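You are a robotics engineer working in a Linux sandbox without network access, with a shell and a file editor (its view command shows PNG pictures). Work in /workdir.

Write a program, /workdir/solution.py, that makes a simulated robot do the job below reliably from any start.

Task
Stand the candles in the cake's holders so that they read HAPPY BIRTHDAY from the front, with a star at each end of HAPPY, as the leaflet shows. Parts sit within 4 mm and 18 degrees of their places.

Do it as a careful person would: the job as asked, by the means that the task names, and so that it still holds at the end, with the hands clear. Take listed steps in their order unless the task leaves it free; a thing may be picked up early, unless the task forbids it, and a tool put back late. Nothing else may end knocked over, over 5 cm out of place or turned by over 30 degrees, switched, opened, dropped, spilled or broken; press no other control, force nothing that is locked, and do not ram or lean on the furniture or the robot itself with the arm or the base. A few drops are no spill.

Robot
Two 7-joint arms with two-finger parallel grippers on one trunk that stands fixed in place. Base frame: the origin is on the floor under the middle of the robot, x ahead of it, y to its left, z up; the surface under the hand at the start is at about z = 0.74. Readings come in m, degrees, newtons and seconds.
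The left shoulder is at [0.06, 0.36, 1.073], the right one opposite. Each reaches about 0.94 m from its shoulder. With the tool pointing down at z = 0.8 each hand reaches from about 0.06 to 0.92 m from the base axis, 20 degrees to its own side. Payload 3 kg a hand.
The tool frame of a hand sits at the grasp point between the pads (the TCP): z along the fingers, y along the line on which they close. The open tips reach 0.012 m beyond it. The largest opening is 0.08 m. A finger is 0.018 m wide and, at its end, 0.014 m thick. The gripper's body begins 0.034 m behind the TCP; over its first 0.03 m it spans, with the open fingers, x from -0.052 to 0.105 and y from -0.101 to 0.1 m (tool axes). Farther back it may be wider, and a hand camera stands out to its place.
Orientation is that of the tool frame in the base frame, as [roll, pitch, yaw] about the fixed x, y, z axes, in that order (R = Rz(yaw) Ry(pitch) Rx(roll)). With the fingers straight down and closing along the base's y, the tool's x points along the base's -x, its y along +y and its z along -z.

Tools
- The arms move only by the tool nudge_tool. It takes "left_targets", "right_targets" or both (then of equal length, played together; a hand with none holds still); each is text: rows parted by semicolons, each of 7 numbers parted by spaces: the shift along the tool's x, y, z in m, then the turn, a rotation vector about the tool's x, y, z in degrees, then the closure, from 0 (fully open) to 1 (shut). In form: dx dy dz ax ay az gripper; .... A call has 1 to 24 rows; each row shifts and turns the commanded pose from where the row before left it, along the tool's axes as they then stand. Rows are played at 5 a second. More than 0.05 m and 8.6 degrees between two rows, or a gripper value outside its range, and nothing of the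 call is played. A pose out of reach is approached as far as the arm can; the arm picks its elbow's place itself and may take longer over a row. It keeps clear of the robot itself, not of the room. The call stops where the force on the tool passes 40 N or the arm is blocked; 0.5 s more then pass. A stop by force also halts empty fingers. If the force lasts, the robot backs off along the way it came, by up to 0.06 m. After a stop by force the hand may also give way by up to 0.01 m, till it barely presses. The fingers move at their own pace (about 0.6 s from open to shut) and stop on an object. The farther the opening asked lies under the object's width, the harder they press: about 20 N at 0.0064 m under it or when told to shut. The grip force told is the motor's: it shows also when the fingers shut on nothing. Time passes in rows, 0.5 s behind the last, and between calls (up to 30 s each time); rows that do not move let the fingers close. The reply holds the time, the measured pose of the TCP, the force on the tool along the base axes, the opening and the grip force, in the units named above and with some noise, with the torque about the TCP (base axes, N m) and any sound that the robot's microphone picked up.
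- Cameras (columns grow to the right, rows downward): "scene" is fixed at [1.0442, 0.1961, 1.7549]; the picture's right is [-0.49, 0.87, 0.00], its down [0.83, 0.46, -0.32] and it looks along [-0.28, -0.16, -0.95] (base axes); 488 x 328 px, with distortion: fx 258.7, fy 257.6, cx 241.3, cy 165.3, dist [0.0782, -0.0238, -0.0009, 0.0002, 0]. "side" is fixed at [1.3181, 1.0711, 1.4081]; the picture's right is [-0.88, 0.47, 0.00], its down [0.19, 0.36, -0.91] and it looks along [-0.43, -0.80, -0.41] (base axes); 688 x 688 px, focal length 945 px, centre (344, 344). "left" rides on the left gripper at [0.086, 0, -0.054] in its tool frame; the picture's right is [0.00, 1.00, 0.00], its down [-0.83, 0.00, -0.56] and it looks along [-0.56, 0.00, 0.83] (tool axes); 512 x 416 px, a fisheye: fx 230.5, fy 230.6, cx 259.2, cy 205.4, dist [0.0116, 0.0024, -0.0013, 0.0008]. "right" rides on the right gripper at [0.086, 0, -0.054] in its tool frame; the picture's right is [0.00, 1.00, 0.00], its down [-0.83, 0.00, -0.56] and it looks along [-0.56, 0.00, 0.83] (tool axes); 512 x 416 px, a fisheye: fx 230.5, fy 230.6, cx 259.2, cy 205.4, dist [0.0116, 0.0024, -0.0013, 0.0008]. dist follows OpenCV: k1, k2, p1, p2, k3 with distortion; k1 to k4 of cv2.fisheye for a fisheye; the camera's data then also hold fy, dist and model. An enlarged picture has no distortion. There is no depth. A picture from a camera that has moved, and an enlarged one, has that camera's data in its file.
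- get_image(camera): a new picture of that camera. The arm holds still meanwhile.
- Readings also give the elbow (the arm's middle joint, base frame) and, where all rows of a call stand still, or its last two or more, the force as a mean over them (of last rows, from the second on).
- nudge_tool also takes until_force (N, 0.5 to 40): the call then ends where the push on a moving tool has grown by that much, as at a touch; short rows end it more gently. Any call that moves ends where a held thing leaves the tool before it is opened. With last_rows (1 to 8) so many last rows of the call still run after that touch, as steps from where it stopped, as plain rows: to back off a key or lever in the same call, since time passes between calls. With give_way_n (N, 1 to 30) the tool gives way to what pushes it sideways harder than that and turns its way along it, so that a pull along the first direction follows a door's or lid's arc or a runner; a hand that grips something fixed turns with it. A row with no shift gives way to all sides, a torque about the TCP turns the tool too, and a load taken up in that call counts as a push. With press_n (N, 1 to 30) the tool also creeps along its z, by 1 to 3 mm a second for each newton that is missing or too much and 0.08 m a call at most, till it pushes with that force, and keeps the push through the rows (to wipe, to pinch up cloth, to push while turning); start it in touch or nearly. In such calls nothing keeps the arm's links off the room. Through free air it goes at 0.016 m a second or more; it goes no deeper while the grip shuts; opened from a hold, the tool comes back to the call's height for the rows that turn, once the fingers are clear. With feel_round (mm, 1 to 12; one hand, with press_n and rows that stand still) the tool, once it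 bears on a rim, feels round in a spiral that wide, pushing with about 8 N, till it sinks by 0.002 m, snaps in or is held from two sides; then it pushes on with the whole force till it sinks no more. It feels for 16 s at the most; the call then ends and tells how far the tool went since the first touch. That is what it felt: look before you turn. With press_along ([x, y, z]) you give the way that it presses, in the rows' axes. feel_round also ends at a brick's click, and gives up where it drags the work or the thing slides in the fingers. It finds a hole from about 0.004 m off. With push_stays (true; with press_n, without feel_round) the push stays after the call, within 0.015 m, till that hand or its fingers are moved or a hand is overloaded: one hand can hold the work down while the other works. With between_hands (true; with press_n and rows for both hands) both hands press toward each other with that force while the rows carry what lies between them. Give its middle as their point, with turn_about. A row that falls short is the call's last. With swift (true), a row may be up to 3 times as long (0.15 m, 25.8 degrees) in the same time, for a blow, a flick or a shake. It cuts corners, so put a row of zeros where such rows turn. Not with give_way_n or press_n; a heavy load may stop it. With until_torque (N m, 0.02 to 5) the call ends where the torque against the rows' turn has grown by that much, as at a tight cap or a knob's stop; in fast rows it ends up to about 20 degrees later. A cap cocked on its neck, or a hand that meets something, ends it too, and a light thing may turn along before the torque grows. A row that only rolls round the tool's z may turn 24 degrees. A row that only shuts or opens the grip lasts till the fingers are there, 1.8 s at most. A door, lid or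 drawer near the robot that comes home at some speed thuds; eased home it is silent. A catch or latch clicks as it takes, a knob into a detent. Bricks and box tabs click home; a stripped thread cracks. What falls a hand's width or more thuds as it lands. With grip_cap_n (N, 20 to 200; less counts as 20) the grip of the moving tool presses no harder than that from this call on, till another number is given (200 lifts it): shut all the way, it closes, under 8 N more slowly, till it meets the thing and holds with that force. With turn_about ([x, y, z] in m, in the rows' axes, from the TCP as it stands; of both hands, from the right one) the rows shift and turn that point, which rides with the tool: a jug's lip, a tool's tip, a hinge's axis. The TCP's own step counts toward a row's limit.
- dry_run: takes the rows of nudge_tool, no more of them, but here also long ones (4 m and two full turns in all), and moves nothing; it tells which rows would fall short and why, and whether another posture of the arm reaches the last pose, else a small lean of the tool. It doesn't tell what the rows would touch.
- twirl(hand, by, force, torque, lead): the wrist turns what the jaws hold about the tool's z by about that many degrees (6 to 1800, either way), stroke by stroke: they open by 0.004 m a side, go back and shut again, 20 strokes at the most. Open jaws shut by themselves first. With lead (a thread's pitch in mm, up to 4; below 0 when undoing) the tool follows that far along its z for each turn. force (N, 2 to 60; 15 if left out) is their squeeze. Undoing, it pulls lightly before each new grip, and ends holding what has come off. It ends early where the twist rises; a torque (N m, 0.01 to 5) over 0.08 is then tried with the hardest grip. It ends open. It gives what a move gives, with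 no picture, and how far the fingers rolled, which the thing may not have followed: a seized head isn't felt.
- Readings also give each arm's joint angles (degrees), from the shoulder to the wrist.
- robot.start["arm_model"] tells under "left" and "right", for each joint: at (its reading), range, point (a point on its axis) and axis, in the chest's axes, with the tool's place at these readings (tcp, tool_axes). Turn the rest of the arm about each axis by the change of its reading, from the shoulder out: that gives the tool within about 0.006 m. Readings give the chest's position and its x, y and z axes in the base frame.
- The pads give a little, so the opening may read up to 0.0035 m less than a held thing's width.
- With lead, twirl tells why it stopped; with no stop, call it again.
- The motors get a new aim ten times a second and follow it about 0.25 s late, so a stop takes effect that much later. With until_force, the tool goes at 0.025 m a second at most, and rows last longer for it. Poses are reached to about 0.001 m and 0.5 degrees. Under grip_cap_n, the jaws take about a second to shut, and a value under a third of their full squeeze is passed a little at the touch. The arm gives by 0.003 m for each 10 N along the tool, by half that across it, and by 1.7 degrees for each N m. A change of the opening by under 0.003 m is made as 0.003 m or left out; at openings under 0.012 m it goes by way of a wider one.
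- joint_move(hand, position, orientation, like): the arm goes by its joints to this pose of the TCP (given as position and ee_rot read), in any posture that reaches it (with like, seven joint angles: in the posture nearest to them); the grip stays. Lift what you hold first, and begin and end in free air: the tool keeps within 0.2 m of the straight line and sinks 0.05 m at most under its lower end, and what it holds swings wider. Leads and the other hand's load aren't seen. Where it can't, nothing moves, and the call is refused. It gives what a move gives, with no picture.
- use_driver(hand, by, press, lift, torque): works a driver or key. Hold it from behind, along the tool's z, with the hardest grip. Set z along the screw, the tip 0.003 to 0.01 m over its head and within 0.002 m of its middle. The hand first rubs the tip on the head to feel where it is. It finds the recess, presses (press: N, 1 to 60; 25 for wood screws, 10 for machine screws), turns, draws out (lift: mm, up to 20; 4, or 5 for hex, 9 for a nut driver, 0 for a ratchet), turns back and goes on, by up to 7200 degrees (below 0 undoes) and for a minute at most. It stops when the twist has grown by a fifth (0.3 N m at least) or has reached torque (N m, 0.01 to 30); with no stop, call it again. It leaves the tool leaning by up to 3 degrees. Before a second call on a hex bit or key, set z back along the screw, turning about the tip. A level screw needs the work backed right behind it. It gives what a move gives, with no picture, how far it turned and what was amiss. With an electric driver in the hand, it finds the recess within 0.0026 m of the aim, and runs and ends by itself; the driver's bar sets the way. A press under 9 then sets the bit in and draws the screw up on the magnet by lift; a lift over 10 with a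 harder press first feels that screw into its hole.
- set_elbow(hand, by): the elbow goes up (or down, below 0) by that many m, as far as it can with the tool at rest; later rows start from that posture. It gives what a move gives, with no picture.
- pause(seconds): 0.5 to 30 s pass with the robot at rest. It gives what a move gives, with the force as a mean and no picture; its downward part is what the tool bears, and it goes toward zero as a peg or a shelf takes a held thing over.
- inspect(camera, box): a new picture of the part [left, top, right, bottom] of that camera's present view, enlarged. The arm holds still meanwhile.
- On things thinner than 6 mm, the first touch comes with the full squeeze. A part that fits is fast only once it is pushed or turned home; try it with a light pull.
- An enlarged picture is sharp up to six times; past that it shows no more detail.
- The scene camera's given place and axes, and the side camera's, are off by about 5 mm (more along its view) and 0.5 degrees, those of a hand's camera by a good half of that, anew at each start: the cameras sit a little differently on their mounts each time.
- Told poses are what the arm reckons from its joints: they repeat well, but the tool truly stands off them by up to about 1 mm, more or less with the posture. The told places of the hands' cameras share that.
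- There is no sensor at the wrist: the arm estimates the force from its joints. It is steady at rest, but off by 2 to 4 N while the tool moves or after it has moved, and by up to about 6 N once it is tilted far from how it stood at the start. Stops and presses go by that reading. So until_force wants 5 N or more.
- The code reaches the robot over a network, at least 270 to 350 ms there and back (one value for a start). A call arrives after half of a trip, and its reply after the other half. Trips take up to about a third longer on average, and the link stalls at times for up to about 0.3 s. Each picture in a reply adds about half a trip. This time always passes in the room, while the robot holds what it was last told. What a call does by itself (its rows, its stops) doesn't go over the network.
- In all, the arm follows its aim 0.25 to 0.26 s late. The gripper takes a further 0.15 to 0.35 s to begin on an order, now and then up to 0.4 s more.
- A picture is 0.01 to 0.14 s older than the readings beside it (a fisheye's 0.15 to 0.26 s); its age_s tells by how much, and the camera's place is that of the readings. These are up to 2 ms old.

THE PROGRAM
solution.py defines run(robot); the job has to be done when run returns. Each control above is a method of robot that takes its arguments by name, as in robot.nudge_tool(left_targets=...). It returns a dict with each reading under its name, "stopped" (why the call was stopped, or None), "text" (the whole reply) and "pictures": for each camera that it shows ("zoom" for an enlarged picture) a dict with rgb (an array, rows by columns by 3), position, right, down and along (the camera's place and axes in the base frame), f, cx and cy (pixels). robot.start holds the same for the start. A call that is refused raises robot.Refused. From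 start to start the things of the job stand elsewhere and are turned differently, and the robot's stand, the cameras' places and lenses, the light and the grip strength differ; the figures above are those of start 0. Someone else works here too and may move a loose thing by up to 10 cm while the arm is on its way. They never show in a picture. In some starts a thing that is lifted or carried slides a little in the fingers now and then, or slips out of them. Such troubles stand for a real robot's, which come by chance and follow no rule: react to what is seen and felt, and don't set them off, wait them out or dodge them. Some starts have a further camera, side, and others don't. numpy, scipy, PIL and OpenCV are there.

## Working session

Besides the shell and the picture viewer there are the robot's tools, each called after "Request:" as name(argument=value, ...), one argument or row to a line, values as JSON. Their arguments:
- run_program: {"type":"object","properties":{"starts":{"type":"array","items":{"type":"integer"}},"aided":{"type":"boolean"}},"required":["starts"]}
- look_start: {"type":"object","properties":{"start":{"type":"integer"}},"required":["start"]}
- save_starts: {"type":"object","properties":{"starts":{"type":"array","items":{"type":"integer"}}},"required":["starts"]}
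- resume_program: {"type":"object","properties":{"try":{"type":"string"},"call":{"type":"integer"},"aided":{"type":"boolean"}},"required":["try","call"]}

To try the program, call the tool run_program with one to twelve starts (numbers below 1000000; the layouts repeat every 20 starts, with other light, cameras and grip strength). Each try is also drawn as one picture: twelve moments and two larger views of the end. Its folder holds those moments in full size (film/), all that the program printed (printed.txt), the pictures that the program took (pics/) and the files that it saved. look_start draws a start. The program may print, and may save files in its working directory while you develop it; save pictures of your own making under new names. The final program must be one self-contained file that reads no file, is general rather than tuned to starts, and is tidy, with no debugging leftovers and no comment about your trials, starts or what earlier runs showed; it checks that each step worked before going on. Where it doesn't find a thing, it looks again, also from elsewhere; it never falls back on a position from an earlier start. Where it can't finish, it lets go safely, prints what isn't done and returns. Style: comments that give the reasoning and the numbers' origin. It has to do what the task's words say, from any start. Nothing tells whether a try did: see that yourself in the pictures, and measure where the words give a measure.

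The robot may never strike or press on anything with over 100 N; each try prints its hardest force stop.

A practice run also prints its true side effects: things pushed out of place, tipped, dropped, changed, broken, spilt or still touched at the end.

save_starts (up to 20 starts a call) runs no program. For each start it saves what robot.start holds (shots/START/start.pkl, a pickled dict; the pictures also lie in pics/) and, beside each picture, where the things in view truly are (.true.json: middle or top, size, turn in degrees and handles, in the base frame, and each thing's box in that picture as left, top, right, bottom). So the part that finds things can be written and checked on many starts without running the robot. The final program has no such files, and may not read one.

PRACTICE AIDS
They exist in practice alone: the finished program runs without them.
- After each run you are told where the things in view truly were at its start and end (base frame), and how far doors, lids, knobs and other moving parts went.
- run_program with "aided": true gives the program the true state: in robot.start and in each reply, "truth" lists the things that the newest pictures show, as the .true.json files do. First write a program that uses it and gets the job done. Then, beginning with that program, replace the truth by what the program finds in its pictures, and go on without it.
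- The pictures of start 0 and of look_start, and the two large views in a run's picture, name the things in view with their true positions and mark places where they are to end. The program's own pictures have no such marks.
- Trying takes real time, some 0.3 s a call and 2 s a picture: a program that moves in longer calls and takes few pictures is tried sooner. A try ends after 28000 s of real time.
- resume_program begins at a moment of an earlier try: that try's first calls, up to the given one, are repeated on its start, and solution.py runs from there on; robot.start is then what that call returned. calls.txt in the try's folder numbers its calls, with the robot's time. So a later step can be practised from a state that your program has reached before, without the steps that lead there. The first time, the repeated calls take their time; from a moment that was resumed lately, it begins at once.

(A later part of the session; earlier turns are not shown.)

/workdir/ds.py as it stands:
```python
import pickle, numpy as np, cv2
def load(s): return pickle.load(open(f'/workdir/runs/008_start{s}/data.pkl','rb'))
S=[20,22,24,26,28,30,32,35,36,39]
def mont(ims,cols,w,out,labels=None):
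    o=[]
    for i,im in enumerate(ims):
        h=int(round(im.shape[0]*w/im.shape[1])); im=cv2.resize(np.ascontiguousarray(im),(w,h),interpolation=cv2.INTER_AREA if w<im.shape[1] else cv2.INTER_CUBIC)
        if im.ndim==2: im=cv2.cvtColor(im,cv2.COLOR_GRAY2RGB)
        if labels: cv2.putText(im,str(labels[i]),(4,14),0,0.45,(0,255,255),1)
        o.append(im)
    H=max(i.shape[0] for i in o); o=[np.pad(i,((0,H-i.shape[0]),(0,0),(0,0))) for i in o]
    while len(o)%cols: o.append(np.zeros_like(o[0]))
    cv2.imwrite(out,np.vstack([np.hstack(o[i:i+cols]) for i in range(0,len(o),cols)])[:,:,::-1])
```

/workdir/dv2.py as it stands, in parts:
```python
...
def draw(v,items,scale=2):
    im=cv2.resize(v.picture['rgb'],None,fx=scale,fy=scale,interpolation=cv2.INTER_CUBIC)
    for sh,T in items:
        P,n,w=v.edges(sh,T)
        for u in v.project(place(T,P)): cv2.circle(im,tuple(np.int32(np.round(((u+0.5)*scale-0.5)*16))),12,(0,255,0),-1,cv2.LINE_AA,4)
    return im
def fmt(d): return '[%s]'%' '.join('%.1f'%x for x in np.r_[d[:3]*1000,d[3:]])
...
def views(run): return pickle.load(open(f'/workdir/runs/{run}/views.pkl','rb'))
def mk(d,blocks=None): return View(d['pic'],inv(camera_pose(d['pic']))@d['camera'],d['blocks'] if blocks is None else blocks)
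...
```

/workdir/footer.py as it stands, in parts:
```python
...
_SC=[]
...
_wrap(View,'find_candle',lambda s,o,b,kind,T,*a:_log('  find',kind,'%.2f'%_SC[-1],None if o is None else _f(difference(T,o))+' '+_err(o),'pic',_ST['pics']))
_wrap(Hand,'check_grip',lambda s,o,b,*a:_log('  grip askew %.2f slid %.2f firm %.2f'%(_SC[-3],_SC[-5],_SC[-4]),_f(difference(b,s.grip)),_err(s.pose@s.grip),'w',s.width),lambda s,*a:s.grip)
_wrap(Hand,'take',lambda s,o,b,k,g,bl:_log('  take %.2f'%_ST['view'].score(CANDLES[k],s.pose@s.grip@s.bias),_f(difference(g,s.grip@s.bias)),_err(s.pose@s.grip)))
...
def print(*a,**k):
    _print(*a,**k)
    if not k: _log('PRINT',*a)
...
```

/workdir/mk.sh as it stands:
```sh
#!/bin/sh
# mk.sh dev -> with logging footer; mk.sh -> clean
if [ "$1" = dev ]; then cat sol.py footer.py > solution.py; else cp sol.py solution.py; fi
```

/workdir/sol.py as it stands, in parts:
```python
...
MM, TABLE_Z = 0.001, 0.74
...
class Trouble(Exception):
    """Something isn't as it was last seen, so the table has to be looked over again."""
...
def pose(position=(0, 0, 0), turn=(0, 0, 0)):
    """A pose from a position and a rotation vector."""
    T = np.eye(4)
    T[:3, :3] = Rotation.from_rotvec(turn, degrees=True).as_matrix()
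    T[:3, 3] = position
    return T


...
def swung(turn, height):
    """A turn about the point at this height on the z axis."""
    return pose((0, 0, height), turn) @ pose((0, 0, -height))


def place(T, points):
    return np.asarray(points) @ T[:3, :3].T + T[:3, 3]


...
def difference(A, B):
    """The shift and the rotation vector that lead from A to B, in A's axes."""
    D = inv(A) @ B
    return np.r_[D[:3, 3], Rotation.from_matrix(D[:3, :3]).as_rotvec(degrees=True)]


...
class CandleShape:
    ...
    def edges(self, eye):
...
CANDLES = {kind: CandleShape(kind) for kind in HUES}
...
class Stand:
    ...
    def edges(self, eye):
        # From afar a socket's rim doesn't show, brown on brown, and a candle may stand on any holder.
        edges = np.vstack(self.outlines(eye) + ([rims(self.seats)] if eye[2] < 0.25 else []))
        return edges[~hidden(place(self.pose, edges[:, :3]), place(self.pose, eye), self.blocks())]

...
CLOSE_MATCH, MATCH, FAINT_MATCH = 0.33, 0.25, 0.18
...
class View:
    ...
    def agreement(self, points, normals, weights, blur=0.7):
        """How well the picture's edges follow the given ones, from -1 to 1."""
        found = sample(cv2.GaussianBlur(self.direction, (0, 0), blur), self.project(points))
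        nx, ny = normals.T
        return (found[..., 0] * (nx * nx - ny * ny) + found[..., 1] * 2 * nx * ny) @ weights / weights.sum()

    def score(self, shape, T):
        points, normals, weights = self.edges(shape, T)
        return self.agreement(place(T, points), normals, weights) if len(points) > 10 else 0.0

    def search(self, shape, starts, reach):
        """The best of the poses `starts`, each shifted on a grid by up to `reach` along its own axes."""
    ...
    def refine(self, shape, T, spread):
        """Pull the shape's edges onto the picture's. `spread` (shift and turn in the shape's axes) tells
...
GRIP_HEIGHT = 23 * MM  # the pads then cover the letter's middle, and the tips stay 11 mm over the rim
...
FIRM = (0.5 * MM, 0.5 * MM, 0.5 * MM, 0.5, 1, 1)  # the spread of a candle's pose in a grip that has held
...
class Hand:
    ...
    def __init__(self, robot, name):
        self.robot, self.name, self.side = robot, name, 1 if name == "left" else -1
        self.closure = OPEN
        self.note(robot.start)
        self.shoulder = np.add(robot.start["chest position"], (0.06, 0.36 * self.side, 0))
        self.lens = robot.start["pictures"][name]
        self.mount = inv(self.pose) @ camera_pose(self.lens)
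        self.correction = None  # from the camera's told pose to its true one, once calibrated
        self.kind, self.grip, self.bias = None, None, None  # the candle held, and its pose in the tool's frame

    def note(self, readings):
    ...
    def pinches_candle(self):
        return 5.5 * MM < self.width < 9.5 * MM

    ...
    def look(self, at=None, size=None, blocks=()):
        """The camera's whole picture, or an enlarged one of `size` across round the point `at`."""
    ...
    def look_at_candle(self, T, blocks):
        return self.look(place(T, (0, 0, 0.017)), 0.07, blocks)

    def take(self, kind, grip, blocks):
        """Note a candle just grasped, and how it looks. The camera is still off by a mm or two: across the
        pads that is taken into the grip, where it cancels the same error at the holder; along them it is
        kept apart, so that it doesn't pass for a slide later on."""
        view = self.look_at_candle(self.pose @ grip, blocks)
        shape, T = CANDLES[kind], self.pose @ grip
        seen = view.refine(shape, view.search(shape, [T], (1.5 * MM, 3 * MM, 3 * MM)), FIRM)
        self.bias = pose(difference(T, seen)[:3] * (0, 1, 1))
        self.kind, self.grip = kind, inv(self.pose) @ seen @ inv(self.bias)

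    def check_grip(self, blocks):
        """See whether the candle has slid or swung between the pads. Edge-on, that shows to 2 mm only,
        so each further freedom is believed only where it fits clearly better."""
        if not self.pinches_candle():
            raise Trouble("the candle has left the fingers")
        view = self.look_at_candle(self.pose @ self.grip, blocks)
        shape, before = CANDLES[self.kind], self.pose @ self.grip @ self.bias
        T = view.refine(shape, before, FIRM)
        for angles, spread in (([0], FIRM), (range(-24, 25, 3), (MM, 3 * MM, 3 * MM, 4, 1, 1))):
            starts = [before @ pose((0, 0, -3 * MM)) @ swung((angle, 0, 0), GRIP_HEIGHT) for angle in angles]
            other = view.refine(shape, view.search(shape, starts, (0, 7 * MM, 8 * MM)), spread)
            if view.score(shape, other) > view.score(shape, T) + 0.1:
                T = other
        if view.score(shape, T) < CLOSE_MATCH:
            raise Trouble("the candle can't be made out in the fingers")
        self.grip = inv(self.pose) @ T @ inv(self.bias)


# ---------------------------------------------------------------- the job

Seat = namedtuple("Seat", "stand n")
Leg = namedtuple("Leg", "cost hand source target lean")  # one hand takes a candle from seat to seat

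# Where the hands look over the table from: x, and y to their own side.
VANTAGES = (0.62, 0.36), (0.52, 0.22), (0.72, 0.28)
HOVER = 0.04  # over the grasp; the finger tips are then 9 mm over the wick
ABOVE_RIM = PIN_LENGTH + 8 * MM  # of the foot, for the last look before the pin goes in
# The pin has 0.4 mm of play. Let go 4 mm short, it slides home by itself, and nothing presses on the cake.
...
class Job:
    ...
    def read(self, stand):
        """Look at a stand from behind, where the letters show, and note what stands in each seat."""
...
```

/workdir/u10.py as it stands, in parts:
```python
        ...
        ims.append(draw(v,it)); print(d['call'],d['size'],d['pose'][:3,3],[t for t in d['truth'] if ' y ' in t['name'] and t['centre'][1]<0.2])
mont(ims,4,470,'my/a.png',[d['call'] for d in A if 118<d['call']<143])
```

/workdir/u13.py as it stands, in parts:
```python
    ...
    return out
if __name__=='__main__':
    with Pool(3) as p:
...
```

```bash
cd /workdir && python3 summ.py 014 015
```

```text
014_start40 legs 16 find 0.41 stand 0.27 firm 0.42 askew+0.09 far 0.29  792.7 c374 end 136 pics, real 620 s cpu 175
      280.2 c117 LEG ('Y', 'right', 'R0', 'C5', 13, (3.9))
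      315.0 c136 LEG ('*', 'right', 'R7', 'C0', 13, (5.5))
      539.5 c266 LEG ('D', 'right', 'R3', 'R4', 4, (6.1))
014_start42 legs 16 find 0.46 stand 0.35 firm 0.22 askew+0.30 far 0.3  728.1 c355 end 130 pics, real 551 s cpu 134
      176.4 c52   stand 0.38 [3.7 -2.0 0.0 0.0 0.0 -0.5]
      542.6 c257   grip askew 0.52 slid 0.52 firm 0.22 [0.1 -0.8 -7.6 -0.2 -0.2 -0.0] err [-0.1 -1.  -0.9] yaw 0.1 tilt 2 w 0.0075
      556.3 c265 LEG ('D', 'right', 'R3', 'R4', 0, (5.5))
015_start101 legs 15 find 0.47 stand 0.29 firm 0.50 askew+0.03 far 0.33  672.6 c337 end 123 pics, real 577 s cpu 124
015_start103 legs 15 find 0.45 stand 0.27 firm 0.49 askew+0.03 far 0.32  711.0 c337 end 123 pics, real 584 s cpu 121
      295.2 c119   find Y 0.45 [-3.6 -0.3 0.0 0.0 0.0 0.3]  pic 43
      327.4 c137   find * 0.55 [-3.7 -0.3 0.0 0.0 0.0 -0.3]  pic 50
      429.2 c193   find I 0.46 [-3.9 0.0 0.0 0.0 0.0 0.2]  pic 71
      503.1 c231   find T 0.54 [-3.8 -0.0 0.0 0.0 0.0 -0.1]  pic 85
      577.5 c269   find D 0.51 [-4.0 -0.1 0.0 0.0 0.0 0.1]  pic 99
015_start105 legs 15 find 0.43 stand 0.26 firm 0.48 askew+0.13 far 0.4  726.6 c337 end 123 pics, real 593 s cpu 130
      163.4 c44   find H 0.43 [-0.6 3.7 0.0 0.0 0.0 0.2]  pic 15
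      176.3 c51   stand 0.37 [1.2 -3.9 0.0 0.0 0.0 -0.6]
      213.6 c73   grip askew 0.62 slid 0.54 firm 0.49 [0.1 -0.1 3.5 7.1 0.4 0.5]  w 0.0076
      227.4 c80   find P 0.64 [-1.5 3.4 0.0 0.0 0.0 -0.4]  pic 29
      268.3 c100   find P 0.56 [-0.2 -3.8 0.0 0.0 0.0 -0.2]  pic 36
      337.3 c137   find * 0.55 [-2.0 3.3 0.0 0.0 0.0 -0.0]  pic 50
      374.2 c156   find * 0.48 [1.1 -4.1 0.0 0.0 0.0 0.2]  pic 57
      405.4 c174   find B 0.52 [1.1 -5.8 0.0 0.0 0.0 0.2]  pic 64
      479.1 c212   find R 0.52 [1.0 -4.5 0.0 0.0 0.0 0.3]  pic 78
      553.5 c250   find H 0.50 [1.5 -5.0 0.0 0.0 0.0 -0.2]  pic 92
      590.8 c269   find D 0.48 [-2.3 3.3 0.0 0.0 0.0 0.1]  pic 99
      629.1 c288   find A 0.59 [1.1 -4.9 0.0 0.0 0.0 0.4]  pic 106
      660.0 c306   find Y 0.55 [1.5 -4.7 0.0 0.0 0.0 0.4]  pic 113
015_start106 legs 15 find 0.46 stand 0.30 firm 0.43 askew+0.08 far 0.38  680.1 c336 end 123 pics, real 550 s cpu 120
015_start107 legs 15 find 0.43 stand 0.25 firm 0.47 askew+0.06 far 0.36  685.8 c338 end 123 pics, real 585 s cpu 124
      578.1 c283    STOPPED stopped in row 9 (right hand): force [-0.4, 1.5, -1.2] [0.0, -1.3, -2.0]
015_start108 legs 15 find 0.44 stand 0.30 firm 0.49 askew+0.03 far 0.36  684.8 c336 end 123 pics, real 571 s cpu 121
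015_start109 legs 15 find 0.48 stand 0.26 firm 0.49 askew+0.06 far 0.32  741.2 c338 end 123 pics, real 598 s cpu 131
015_start111 legs 15 find 0.48 stand 0.25 firm 0.37 askew+0.25 far 0.44  711.3 c336 end 123 pics, real 584 s cpu 124
      241.7 c92    STOPPED stopped in row 9 (right hand): force [0.4, 1.9, 0.4] [-2.2, -1.3, 2.4]
      405.8 c181   grip askew 0.62 slid 0.62 firm 0.37 [0.0 -0.3 -5.8 -0.1 -0.1 -0.2]  w 0.0078
```

View /workdir/runs/015_start108/film.png

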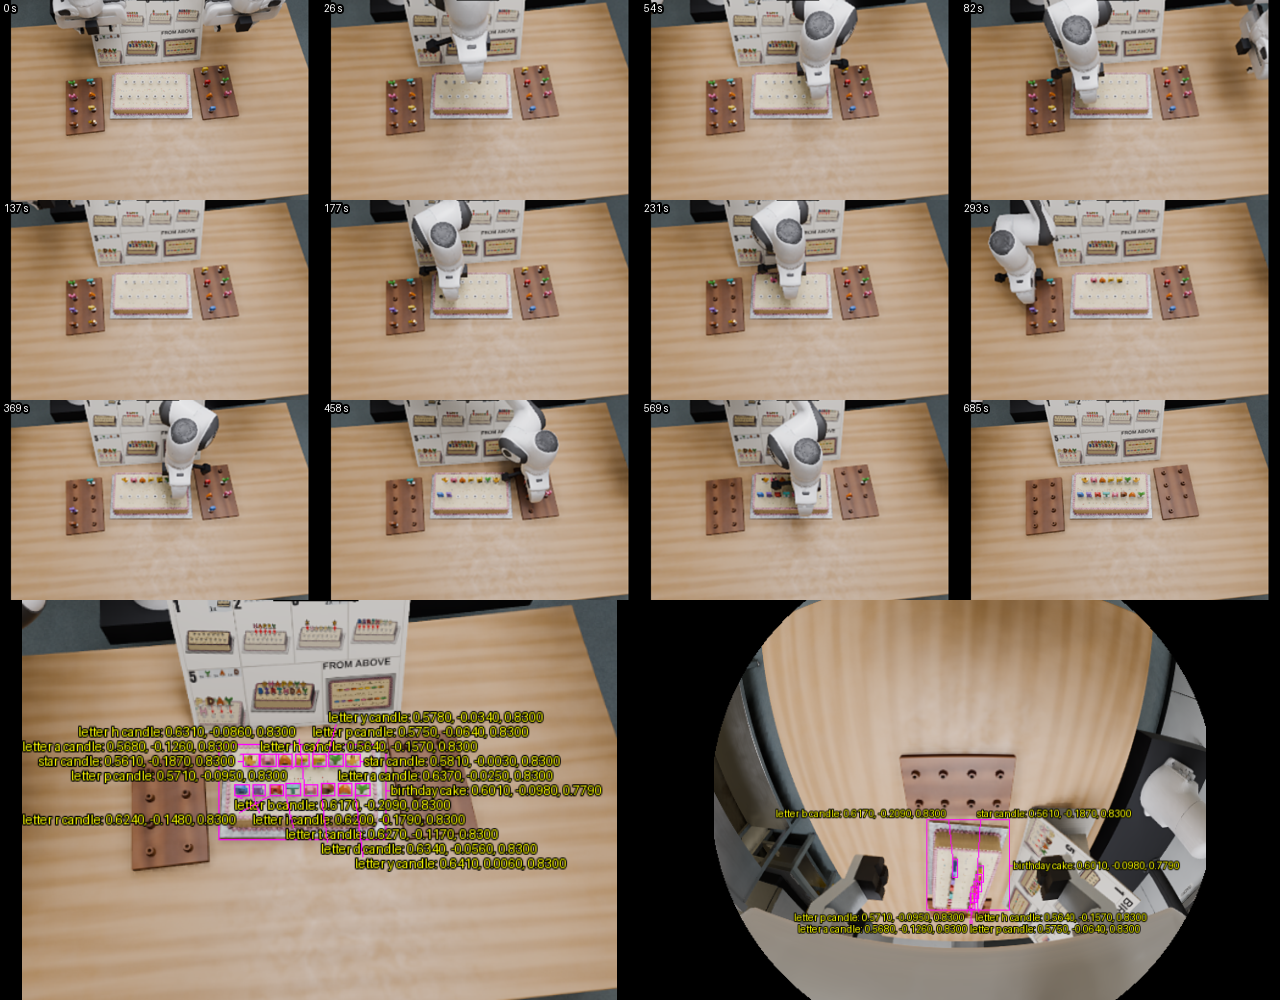

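```bash
cd /workdir && cat > u14.py <<'EOF'
from dv2 import *
import sys
ims=[]
for run,calls in (('015_start105',(68,70,73,76)),('014_start42',(252,254,257,260)),('015_start111',(175,177,178,181,184))):
    V=views(run)
    L=[(i,d) for i,d in enumerate(V) if d['at'] is not None and min(calls)-3<=d['call']<=max(calls)]
    print(run,[(d['call'],d['kind']) for i,d in L])
    for i,d in L[:3]:
        nx=V[i+1]; k=nx['kind'] or d['kind']; v=mk(d)
        im=draw(v,[(CANDLES[k],d['pose']@nx['grip']@nx['bias'])],1)[60:460,130:390]
        cv2.putText(im,'%s %d %s'%(run[-3:],d['call'],k),(5,20),0,0.6,(255,0,0),2); ims.append(im)
from PIL import Image
rows=[np.hstack(ims[i:i+6]+[np.zeros_like(ims[0])]*(6-len(ims[i:i+6]))) for i in range(0,len(ims),6)]
Image.fromarray(np.vstack(rows)).save('my/a.png')
EOF
python3 u14.py; grep -A12 "c62 LEG\|c61 LEG" runs/015_start105/log.txt | cut -c1-150; grep -B6 -A6 "c181" runs/015_start111/log.txt | cut -c1-150
```

```text
015_start105 [(66, None), (70, 'A'), (73, 'A')]
014_start42 [(249, None), (253, None), (257, 'H'), (260, 'H')]
 388.3 c171 LEG ('B', 'left', 'L3', 'C7', 0, np.float64(1.2))
 392.3 c173   find B 0.58 [0.9 -2.1 0.0 0.0 0.0 0.5]  pic 64
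 397.0 c175   creep True [-0.3 1.1 0.3 0.0 0.1 -0.1] F [1.3, 1.0, 0.4] str 0.5755 elb [0.335, 0.3278, 1.2459]
 399.4 c177   take 0.59 [-0.1 1.6 0.8 -0.0 0.0 -0.1] 
 402.2 c178   creep True [0.2 -0.2 0.4 -0.1 0.1 -0.0] F [-0.2, 1.9, -0.6] str 0.5742 elb [0.3261, 0.3303, 1.2602]
 405.8 c180   stand 0.41 [-0.4 1.0 0.0 0.0 0.0 0.1]
 405.8 c181   grip askew 0.62 slid 0.62 firm 0.37 [0.0 -0.3 -5.8 -0.1 -0.1 -0.2]  w 0.0078
 410.0 c183   stand 0.42 [0.4 -1.0 0.0 0.0 0.0 0.0]
 410.0 c184   grip askew 0.62 slid 0.61 firm 0.61 [-0.0 -0.1 0.0 -0.2 0.0 0.1]  w 0.0078
 415.9 c186   creep True [-0.4 0.3 -0.2 0.3 -0.1 -0.2] F [-0.8, 2.2, 0.5] str 0.6642 elb [0.3061, 0.1841, 1.1959]
 419.4 c189   find B 0.56 [-0.0 -0.8 0.0 0.0 0.0 0.6]  pic 70
 419.4 c189 LEG ('I', 'right', 'R2', 'C8', 0, np.float64(1.0))
 429.7 c192   find I 0.50 [0.4 0.5 0.0 0.0 0.0 0.3]  pic 71Traceback (most recent call last):
  File "/workdir/u14.py", line 10, in <module>
    im=draw(v,[(CANDLES[k],d['pose']@nx['grip']@nx['bias'])],1)[60:460,130:390]
                ~~~~~~~^^^
KeyError: None
```

View /workdir/my/a.png

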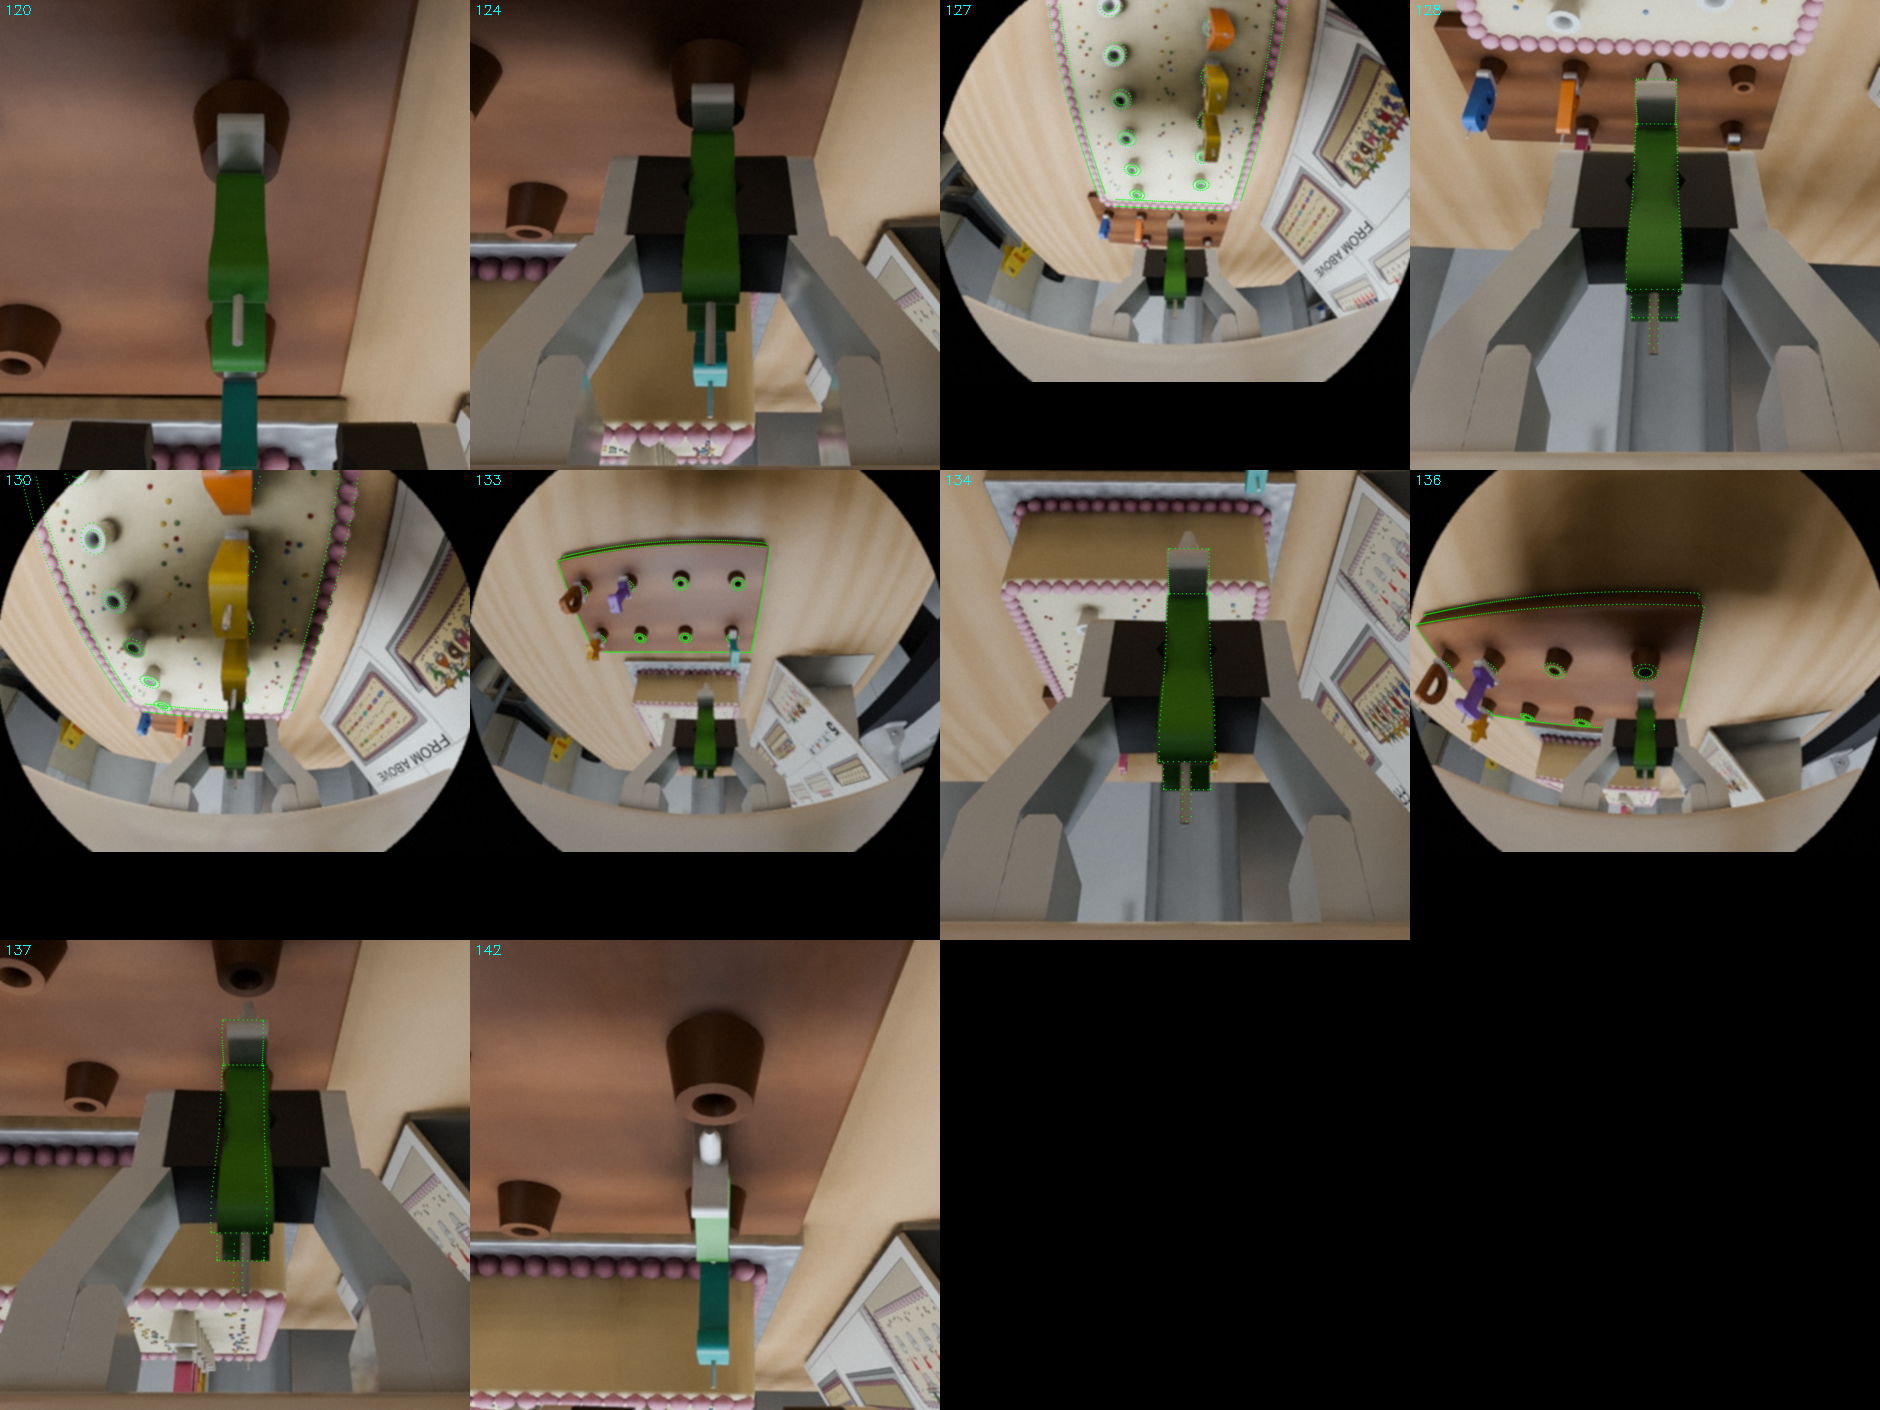

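```bash
cd /workdir && cat > u14.py <<'EOF'
from dv2 import *
import sys
ims=[]
for run,calls in (('015_start105',(66,70,73)),('014_start42',(253,257,260))):
    V=views(run)
    for i,d in enumerate(V):
        if d['call'] not in calls or d['at'] is None: continue
        nx=V[i+1]; k=nx['kind'] or d['kind']; v=mk(d)
        im=draw(v,[(CANDLES[k],d['pose']@nx['grip']@nx['bias'])],1)[30:430,160:380].copy()
        cv2.putText(im,'%s %d %s'%(run[-3:],d['call'],k),(5,20),0,0.6,(255,0,0),2); ims.append(im)
from PIL import Image
Image.fromarray(np.hstack(ims)).save('my/a.png')
EOF
python3 u14.py; grep -B7 -A4 "c73 " runs/015_start105/log.txt | cut -c1-150; grep -B4 -A6 "c257" runs/014_start42/log.txt | cut -c1-150
```

```text
 195.7 c62   find A 0.55 [-1.1 2.8 0.0 0.0 0.0 -0.1]  pic 22
 200.6 c64   creep True [-0.0 0.3 0.8 0.2 -0.1 -0.2] F [0.4, -1.3, 0.8] str 0.5201 elb [0.3099, -0.327, 1.281]
 202.7 c66   take 0.54 [-0.3 2.3 -2.3 0.0 -0.1 -0.8] 
 205.6 c67   creep True [0.6 -0.5 -0.1 -0.1 -0.0 -0.0] F [1.1, 0.3, -2.0] str 0.5158 elb [0.2982, -0.3288, 1.2939]
 208.5 c69   stand 0.38 [-0.0 -0.3 0.0 0.0 0.0 -0.1]
 208.5 c70   grip askew 0.54 slid 0.47 firm 0.48 [0.2 -0.5 0.3 0.0 -0.2 -0.2]  w 0.0076
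 213.6 c72   stand 0.39 [-0.0 0.4 0.0 0.0 0.0 0.0]
 213.6 c73   grip askew 0.62 slid 0.54 firm 0.49 [0.1 -0.1 3.5 7.1 0.4 0.5]  w 0.0076
 220.2 c75   creep True [-0.6 0.3 -1.2 0.1 -0.1 0.2] F [1.2, 3.2, 2.0] str 0.6280 elb [0.313, -0.2309, 1.235]
 223.5 c78   find A 0.55 [-0.8 0.4 0.0 0.0 0.0 -0.2]  pic 28
 223.5 c78 LEG ('P', 'right', 'R6', 'C3', 0, np.float64(1.2))
 227.4 c80   find P 0.64 [-1.5 3.4 0.0 0.0 0.0 -0.4]  pic 29
 534.8 c251   creep True [-0.6 0.6 -0.1 -0.2 -0.2 -0.0] F [-0.3, 0.3, -1.2] str 0.5884 elb [0.3389, 0.3371, 1.2409]
 536.8 c253   take 0.56 [-0.1 1.0 1.5 0.3 0.4 0.1] err [-0.6 -0.9  0.1] yaw 0.1 tilt 0
 539.4 c254   creep True [0.5 0.0 0.4 0.1 0.1 0.1] F [-0.6, 0.1, -1.5] str 0.5850 elb [0.331, 0.3378, 1.254]
 542.6 c256   stand 0.37 [0.3 0.3 0.0 0.0 0.0 0.0]
 542.6 c257   grip askew 0.52 slid 0.52 firm 0.22 [0.1 -0.8 -7.6 -0.2 -0.2 -0.0] err [-0.1 -1.  -0.9] yaw 0.1 tilt 2 w 0.0075
 547.0 c259   stand 0.38 [-0.4 -0.3 0.0 0.0 0.0 0.0]
 547.0 c260   grip askew 0.50 slid 0.51 firm 0.51 [0.1 0.1 0.1 -0.2 -0.1 0.3] err [-0.3 -0.4 -0.1] yaw 0.4 tilt 1 w 0.0075
 552.9 c262   creep True [-0.2 -0.5 -1.2 0.1 0.3 0.3] F [1.7, 1.0, 1.1] str 0.6526 elb [0.3299, 0.2451, 1.2171]
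 556.3 c265   find H 0.46 [0.4 -0.9 0.0 0.0 0.0 -0.3] err [-0.  -0.8 -0. ] yaw -0.2 tilt 0 pic 98
 556.3 c265 LEG ('D', 'right', 'R3', 'R4', 0, np.float64(5.5))
 566.3 c268   find D 0.53 [0.1 2.3 0.0 0.0 0.0 -0.2] err [1.4 1.3 0. ] yaw -0.7 tilt 0 pic 99
```

View /workdir/my/a.png

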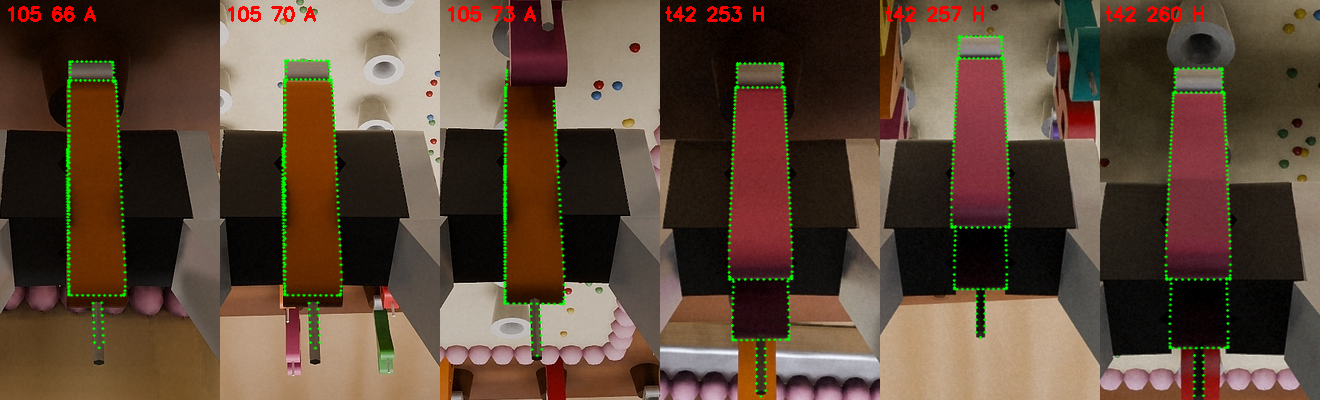

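```bash
cd /workdir && cat > u15.py <<'EOF'
from dv2 import *
import sys
from multiprocessing import Pool
def one(run):
    V=views(run); out=[]
    for i,d in enumerate(V):
        if d['at'] is None: continue
        nx=V[i+1] if i+1<len(V) else None
        if d['kind'] is None and nx and nx['kind']:
            shape=CANDLES[nx['kind']]; old=mk(d),d['pose']; g=nx['grip']@nx['bias']
        elif d['kind']:
            v=mk(d); P=d['pose']; before=P@g; firm=v.refine(shape,before,FIRM); alts=[]
            for angles, spread in (([0], FIRM), (range(-24, 25, 3), (MM, 3 * MM, 3 * MM, 4, 1, 1))):
                starts = [before @ pose((0, 0, -3 * MM)) @ swung((angle, 0, 0), GRIP_HEIGHT) for angle in angles]
                alts.append(v.refine(shape, v.search(shape, starts, (0, 7 * MM, 8 * MM)), spread))
            def nov(T):
                p,n,w=v.edges(shape,T); return v.agreement(place(T,p),n,w)-old[0].agreement(place(old[1]@inv(P)@T,p),n,w)
            sc=[v.score(shape,T) for T in [firm,*alts]]; nv=[nov(T) for T in [firm,*alts]]
            k=2 if sc[2]>sc[1]+0.1 else 1
            T=alts[k-1] if nv[k]>nv[0]+0.2 else firm
            out.append((run[-3:],d['call'],d['kind'],np.round(sc,2),np.round(np.subtract(nv[1:],nv[0]),2),k,fmt(difference(before,alts[k-1]))))
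            g=inv(P)@T; old=v,P
    return out
if __name__=='__main__':
    with Pool(2) as p: O=sum(p.map(one,sys.argv[1:]),[])
    print(len(O)); O.sort(key=lambda o:-o[4].max())
    for o in O[:12]: print(*o)
    print(); O.sort(key=lambda o:o[3][0]-o[3].max())
    for o in O[:8]: print(*o)
EOF
export OMP_NUM_THREADS=1 OPENBLAS_NUM_THREADS=1; time python3 u15.py $(ls runs | grep -E "^01[45]")
```

```text
304
t42 257 H [0.22 0.52 0.52] [0.62 0.61] 1 [0.1 -0.8 -7.7 -0.2 -0.2 -0.0]
111 181 B [0.37 0.62 0.62] [0.39 0.38] 1 [0.0 -0.3 -5.8 -0.1 -0.1 -0.2]
108 145 * [0.52 0.51 0.53] [0.13 0.1 ] 1 [0.0 1.7 -1.6 -0.1 -0.0 -0.1]
109 164 * [0.54 0.56 0.59] [0.04 0.11] 1 [0.0 -0.5 -0.2 -0.1 -0.0 -0.1]
t40 71 A [0.56 0.57 0.56] [0.01 0.1 ] 1 [0.0 0.4 -0.2 -0.1 -0.1 0.2]
t42 53 H [0.53 0.53 0.54] [0.03 0.09] 1 [-0.1 0.4 -0.4 -0.3 0.2 0.2]
105 164 * [0.52 0.53 0.56] [0.08 0.09] 1 [0.1 -0.8 -0.4 -0.2 -0.1 -0.1]
106 144 * [0.55 0.56 0.56] [0.09 0.08] 1 [0.0 1.5 -1.3 0.0 -0.0 -0.1]
t40 53 H [0.49 0.49 0.51] [0.02 0.08] 1 [0.1 0.7 -0.6 -0.5 -0.2 -0.4]
t40 149 * [0.41 0.45 0.51] [0.02 0.08] 1 [0.0 1.4 -0.2 0.0 -0.1 -0.2]
t40 240 T [0.48 0.48 0.47] [-0.    0.08] 1 [-0.0 -0.1 -0.0 0.0 0.0 -0.0]
105 70 A [0.47 0.47 0.54] [0.08 0.05] 1 [0.1 0.7 -0.2 0.0 -0.1 -0.3]

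t42 257 H [0.22 0.52 0.52] [0.62 0.61] 1 [0.1 -0.8 -7.7 -0.2 -0.2 -0.0]
111 181 B [0.37 0.62 0.62] [0.39 0.38] 1 [0.0 -0.3 -5.8 -0.1 -0.1 -0.2]
105 73 A [0.5  0.54 0.62] [-0.03 -0.02] 1 [0.1 0.2 1.6 0.0 -0.1 -0.5]
t40 149 * [0.41 0.45 0.51] [0.02 0.08] 1 [0.0 1.4 -0.2 0.0 -0.1 -0.2]
106 295 A [0.53 0.61 0.6 ] [0.02 0.06] 1 [0.1 2.3 2.6 -0.1 -0.1 -0.2]
106 298 A [0.51 0.59 0.58] [-0.07 -0.07] 1 [0.1 2.6 2.8 0.1 -0.1 -0.1]
105 70 A [0.47 0.47 0.54] [0.08 0.05] 1 [0.1 0.7 -0.2 0.0 -0.1 -0.3]
106 163 * [0.54 0.61 0.61] [0.01 0.01] 1 [-0.0 1.6 1.8 -0.1 -0.0 -0.1]
real	1m45.828s
user	2m52.356s
sys	0m1.851s
```

```bash
cd /workdir && python3 - <<'EOF'
s=open('sol.py').read()
def rep(a,b):
    global s
    assert s.count(a)==1,(s.count(a),a)
    s=s.replace(a,b)
a=s.index('    def check_grip(self, blocks):'); b=s.index('# ---------------------------------------------------------------- the job')
s=s[:a]+'''    def check_grip(self, blocks):
        """See whether the candle has slid or swung between the pads. Edge-on, that shows to 2 mm only,
        so a new pose is believed only where the picture has changed toward it since the last look."""
        if not self.pinches_candle():
            raise Trouble("the candle has left the fingers")
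        view = self.look_at_candle(self.pose @ self.grip, blocks)
        shape, before = CANDLES[self.kind], self.pose @ self.grip @ self.bias

        def fit(angles, spread):
            starts = [before @ pose((0, 0, -4 * MM)) @ swung((angle, 0, 0), GRIP_HEIGHT) for angle in angles]
            return view.refine(shape, view.search(shape, starts, (0, 7 * MM, 9 * MM)), spread)

        def gain(T):
            points, normals, weights = view.edges(shape, T)
            now, then = place(T, points), place(self.last_view.camera @ inv(view.camera) @ T, points)
            return view.agreement(now, normals, weights) - self.last_view.agreement(then, normals, weights)

        firm, slid = view.refine(shape, before, FIRM), fit([0], FIRM)
        askew = fit(range(-24, 25, 3), (MM, 3 * MM, 3 * MM, 4, 1, 1))
        moved = askew if view.score(shape, askew) > view.score(shape, slid) + 0.1 else slid
        T = moved if gain(moved) > gain(firm) + 0.2 else firm  # a new background alone makes 0.1, a slide 0.4
        if view.score(shape, T) < CLOSE_MATCH:
            raise Trouble("the candle can't be made out in the fingers")
        self.grip, self.last_view = inv(self.pose) @ T @ inv(self.bias), view


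'''+s[b:]
rep('''        self.kind, self.grip = kind, inv(self.pose) @ seen @ inv(self.bias)
''','''        self.kind, self.grip, self.last_view = kind, inv(self.pose) @ seen @ inv(self.bias), view
''')
rep('''        self.kind, self.grip, self.bias = None, None, None  # the candle held, and its pose in the tool's frame
''','''        self.kind = self.grip = self.bias = self.last_view = None  # of the candle held, see `take`
''')
rep('''        """Note a candle just grasped, and how it looks. The camera is still off by a mm or two: across the
        pads that is taken into the grip, where it cancels the same error at the holder; along them it is
        kept apart, so that it doesn't pass for a slide later on."""''','''        """Note a candle just grasped (`grip` is its pose in the tool's frame), and how it looks. The camera
        is still off by a mm or two: across the pads that is taken into the grip, where it cancels the same
        error at the holder; along them it is kept apart as a bias, so that it doesn't pass for a slide."""''')
open('sol.py','w').write(s)
f=open('footer.py').read()
f=f.replace("(_SC[-3],_SC[-5],_SC[-4])","(_SC[-3],_SC[-2],_SC[-1])")
open('footer.py','w').write(f)
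EOF
./mk.sh dev; python3 -c "import solution"; rm -f log.txt; rm -rf runs/00[1-9]*/views.pkl
```

```text
(no output)
```

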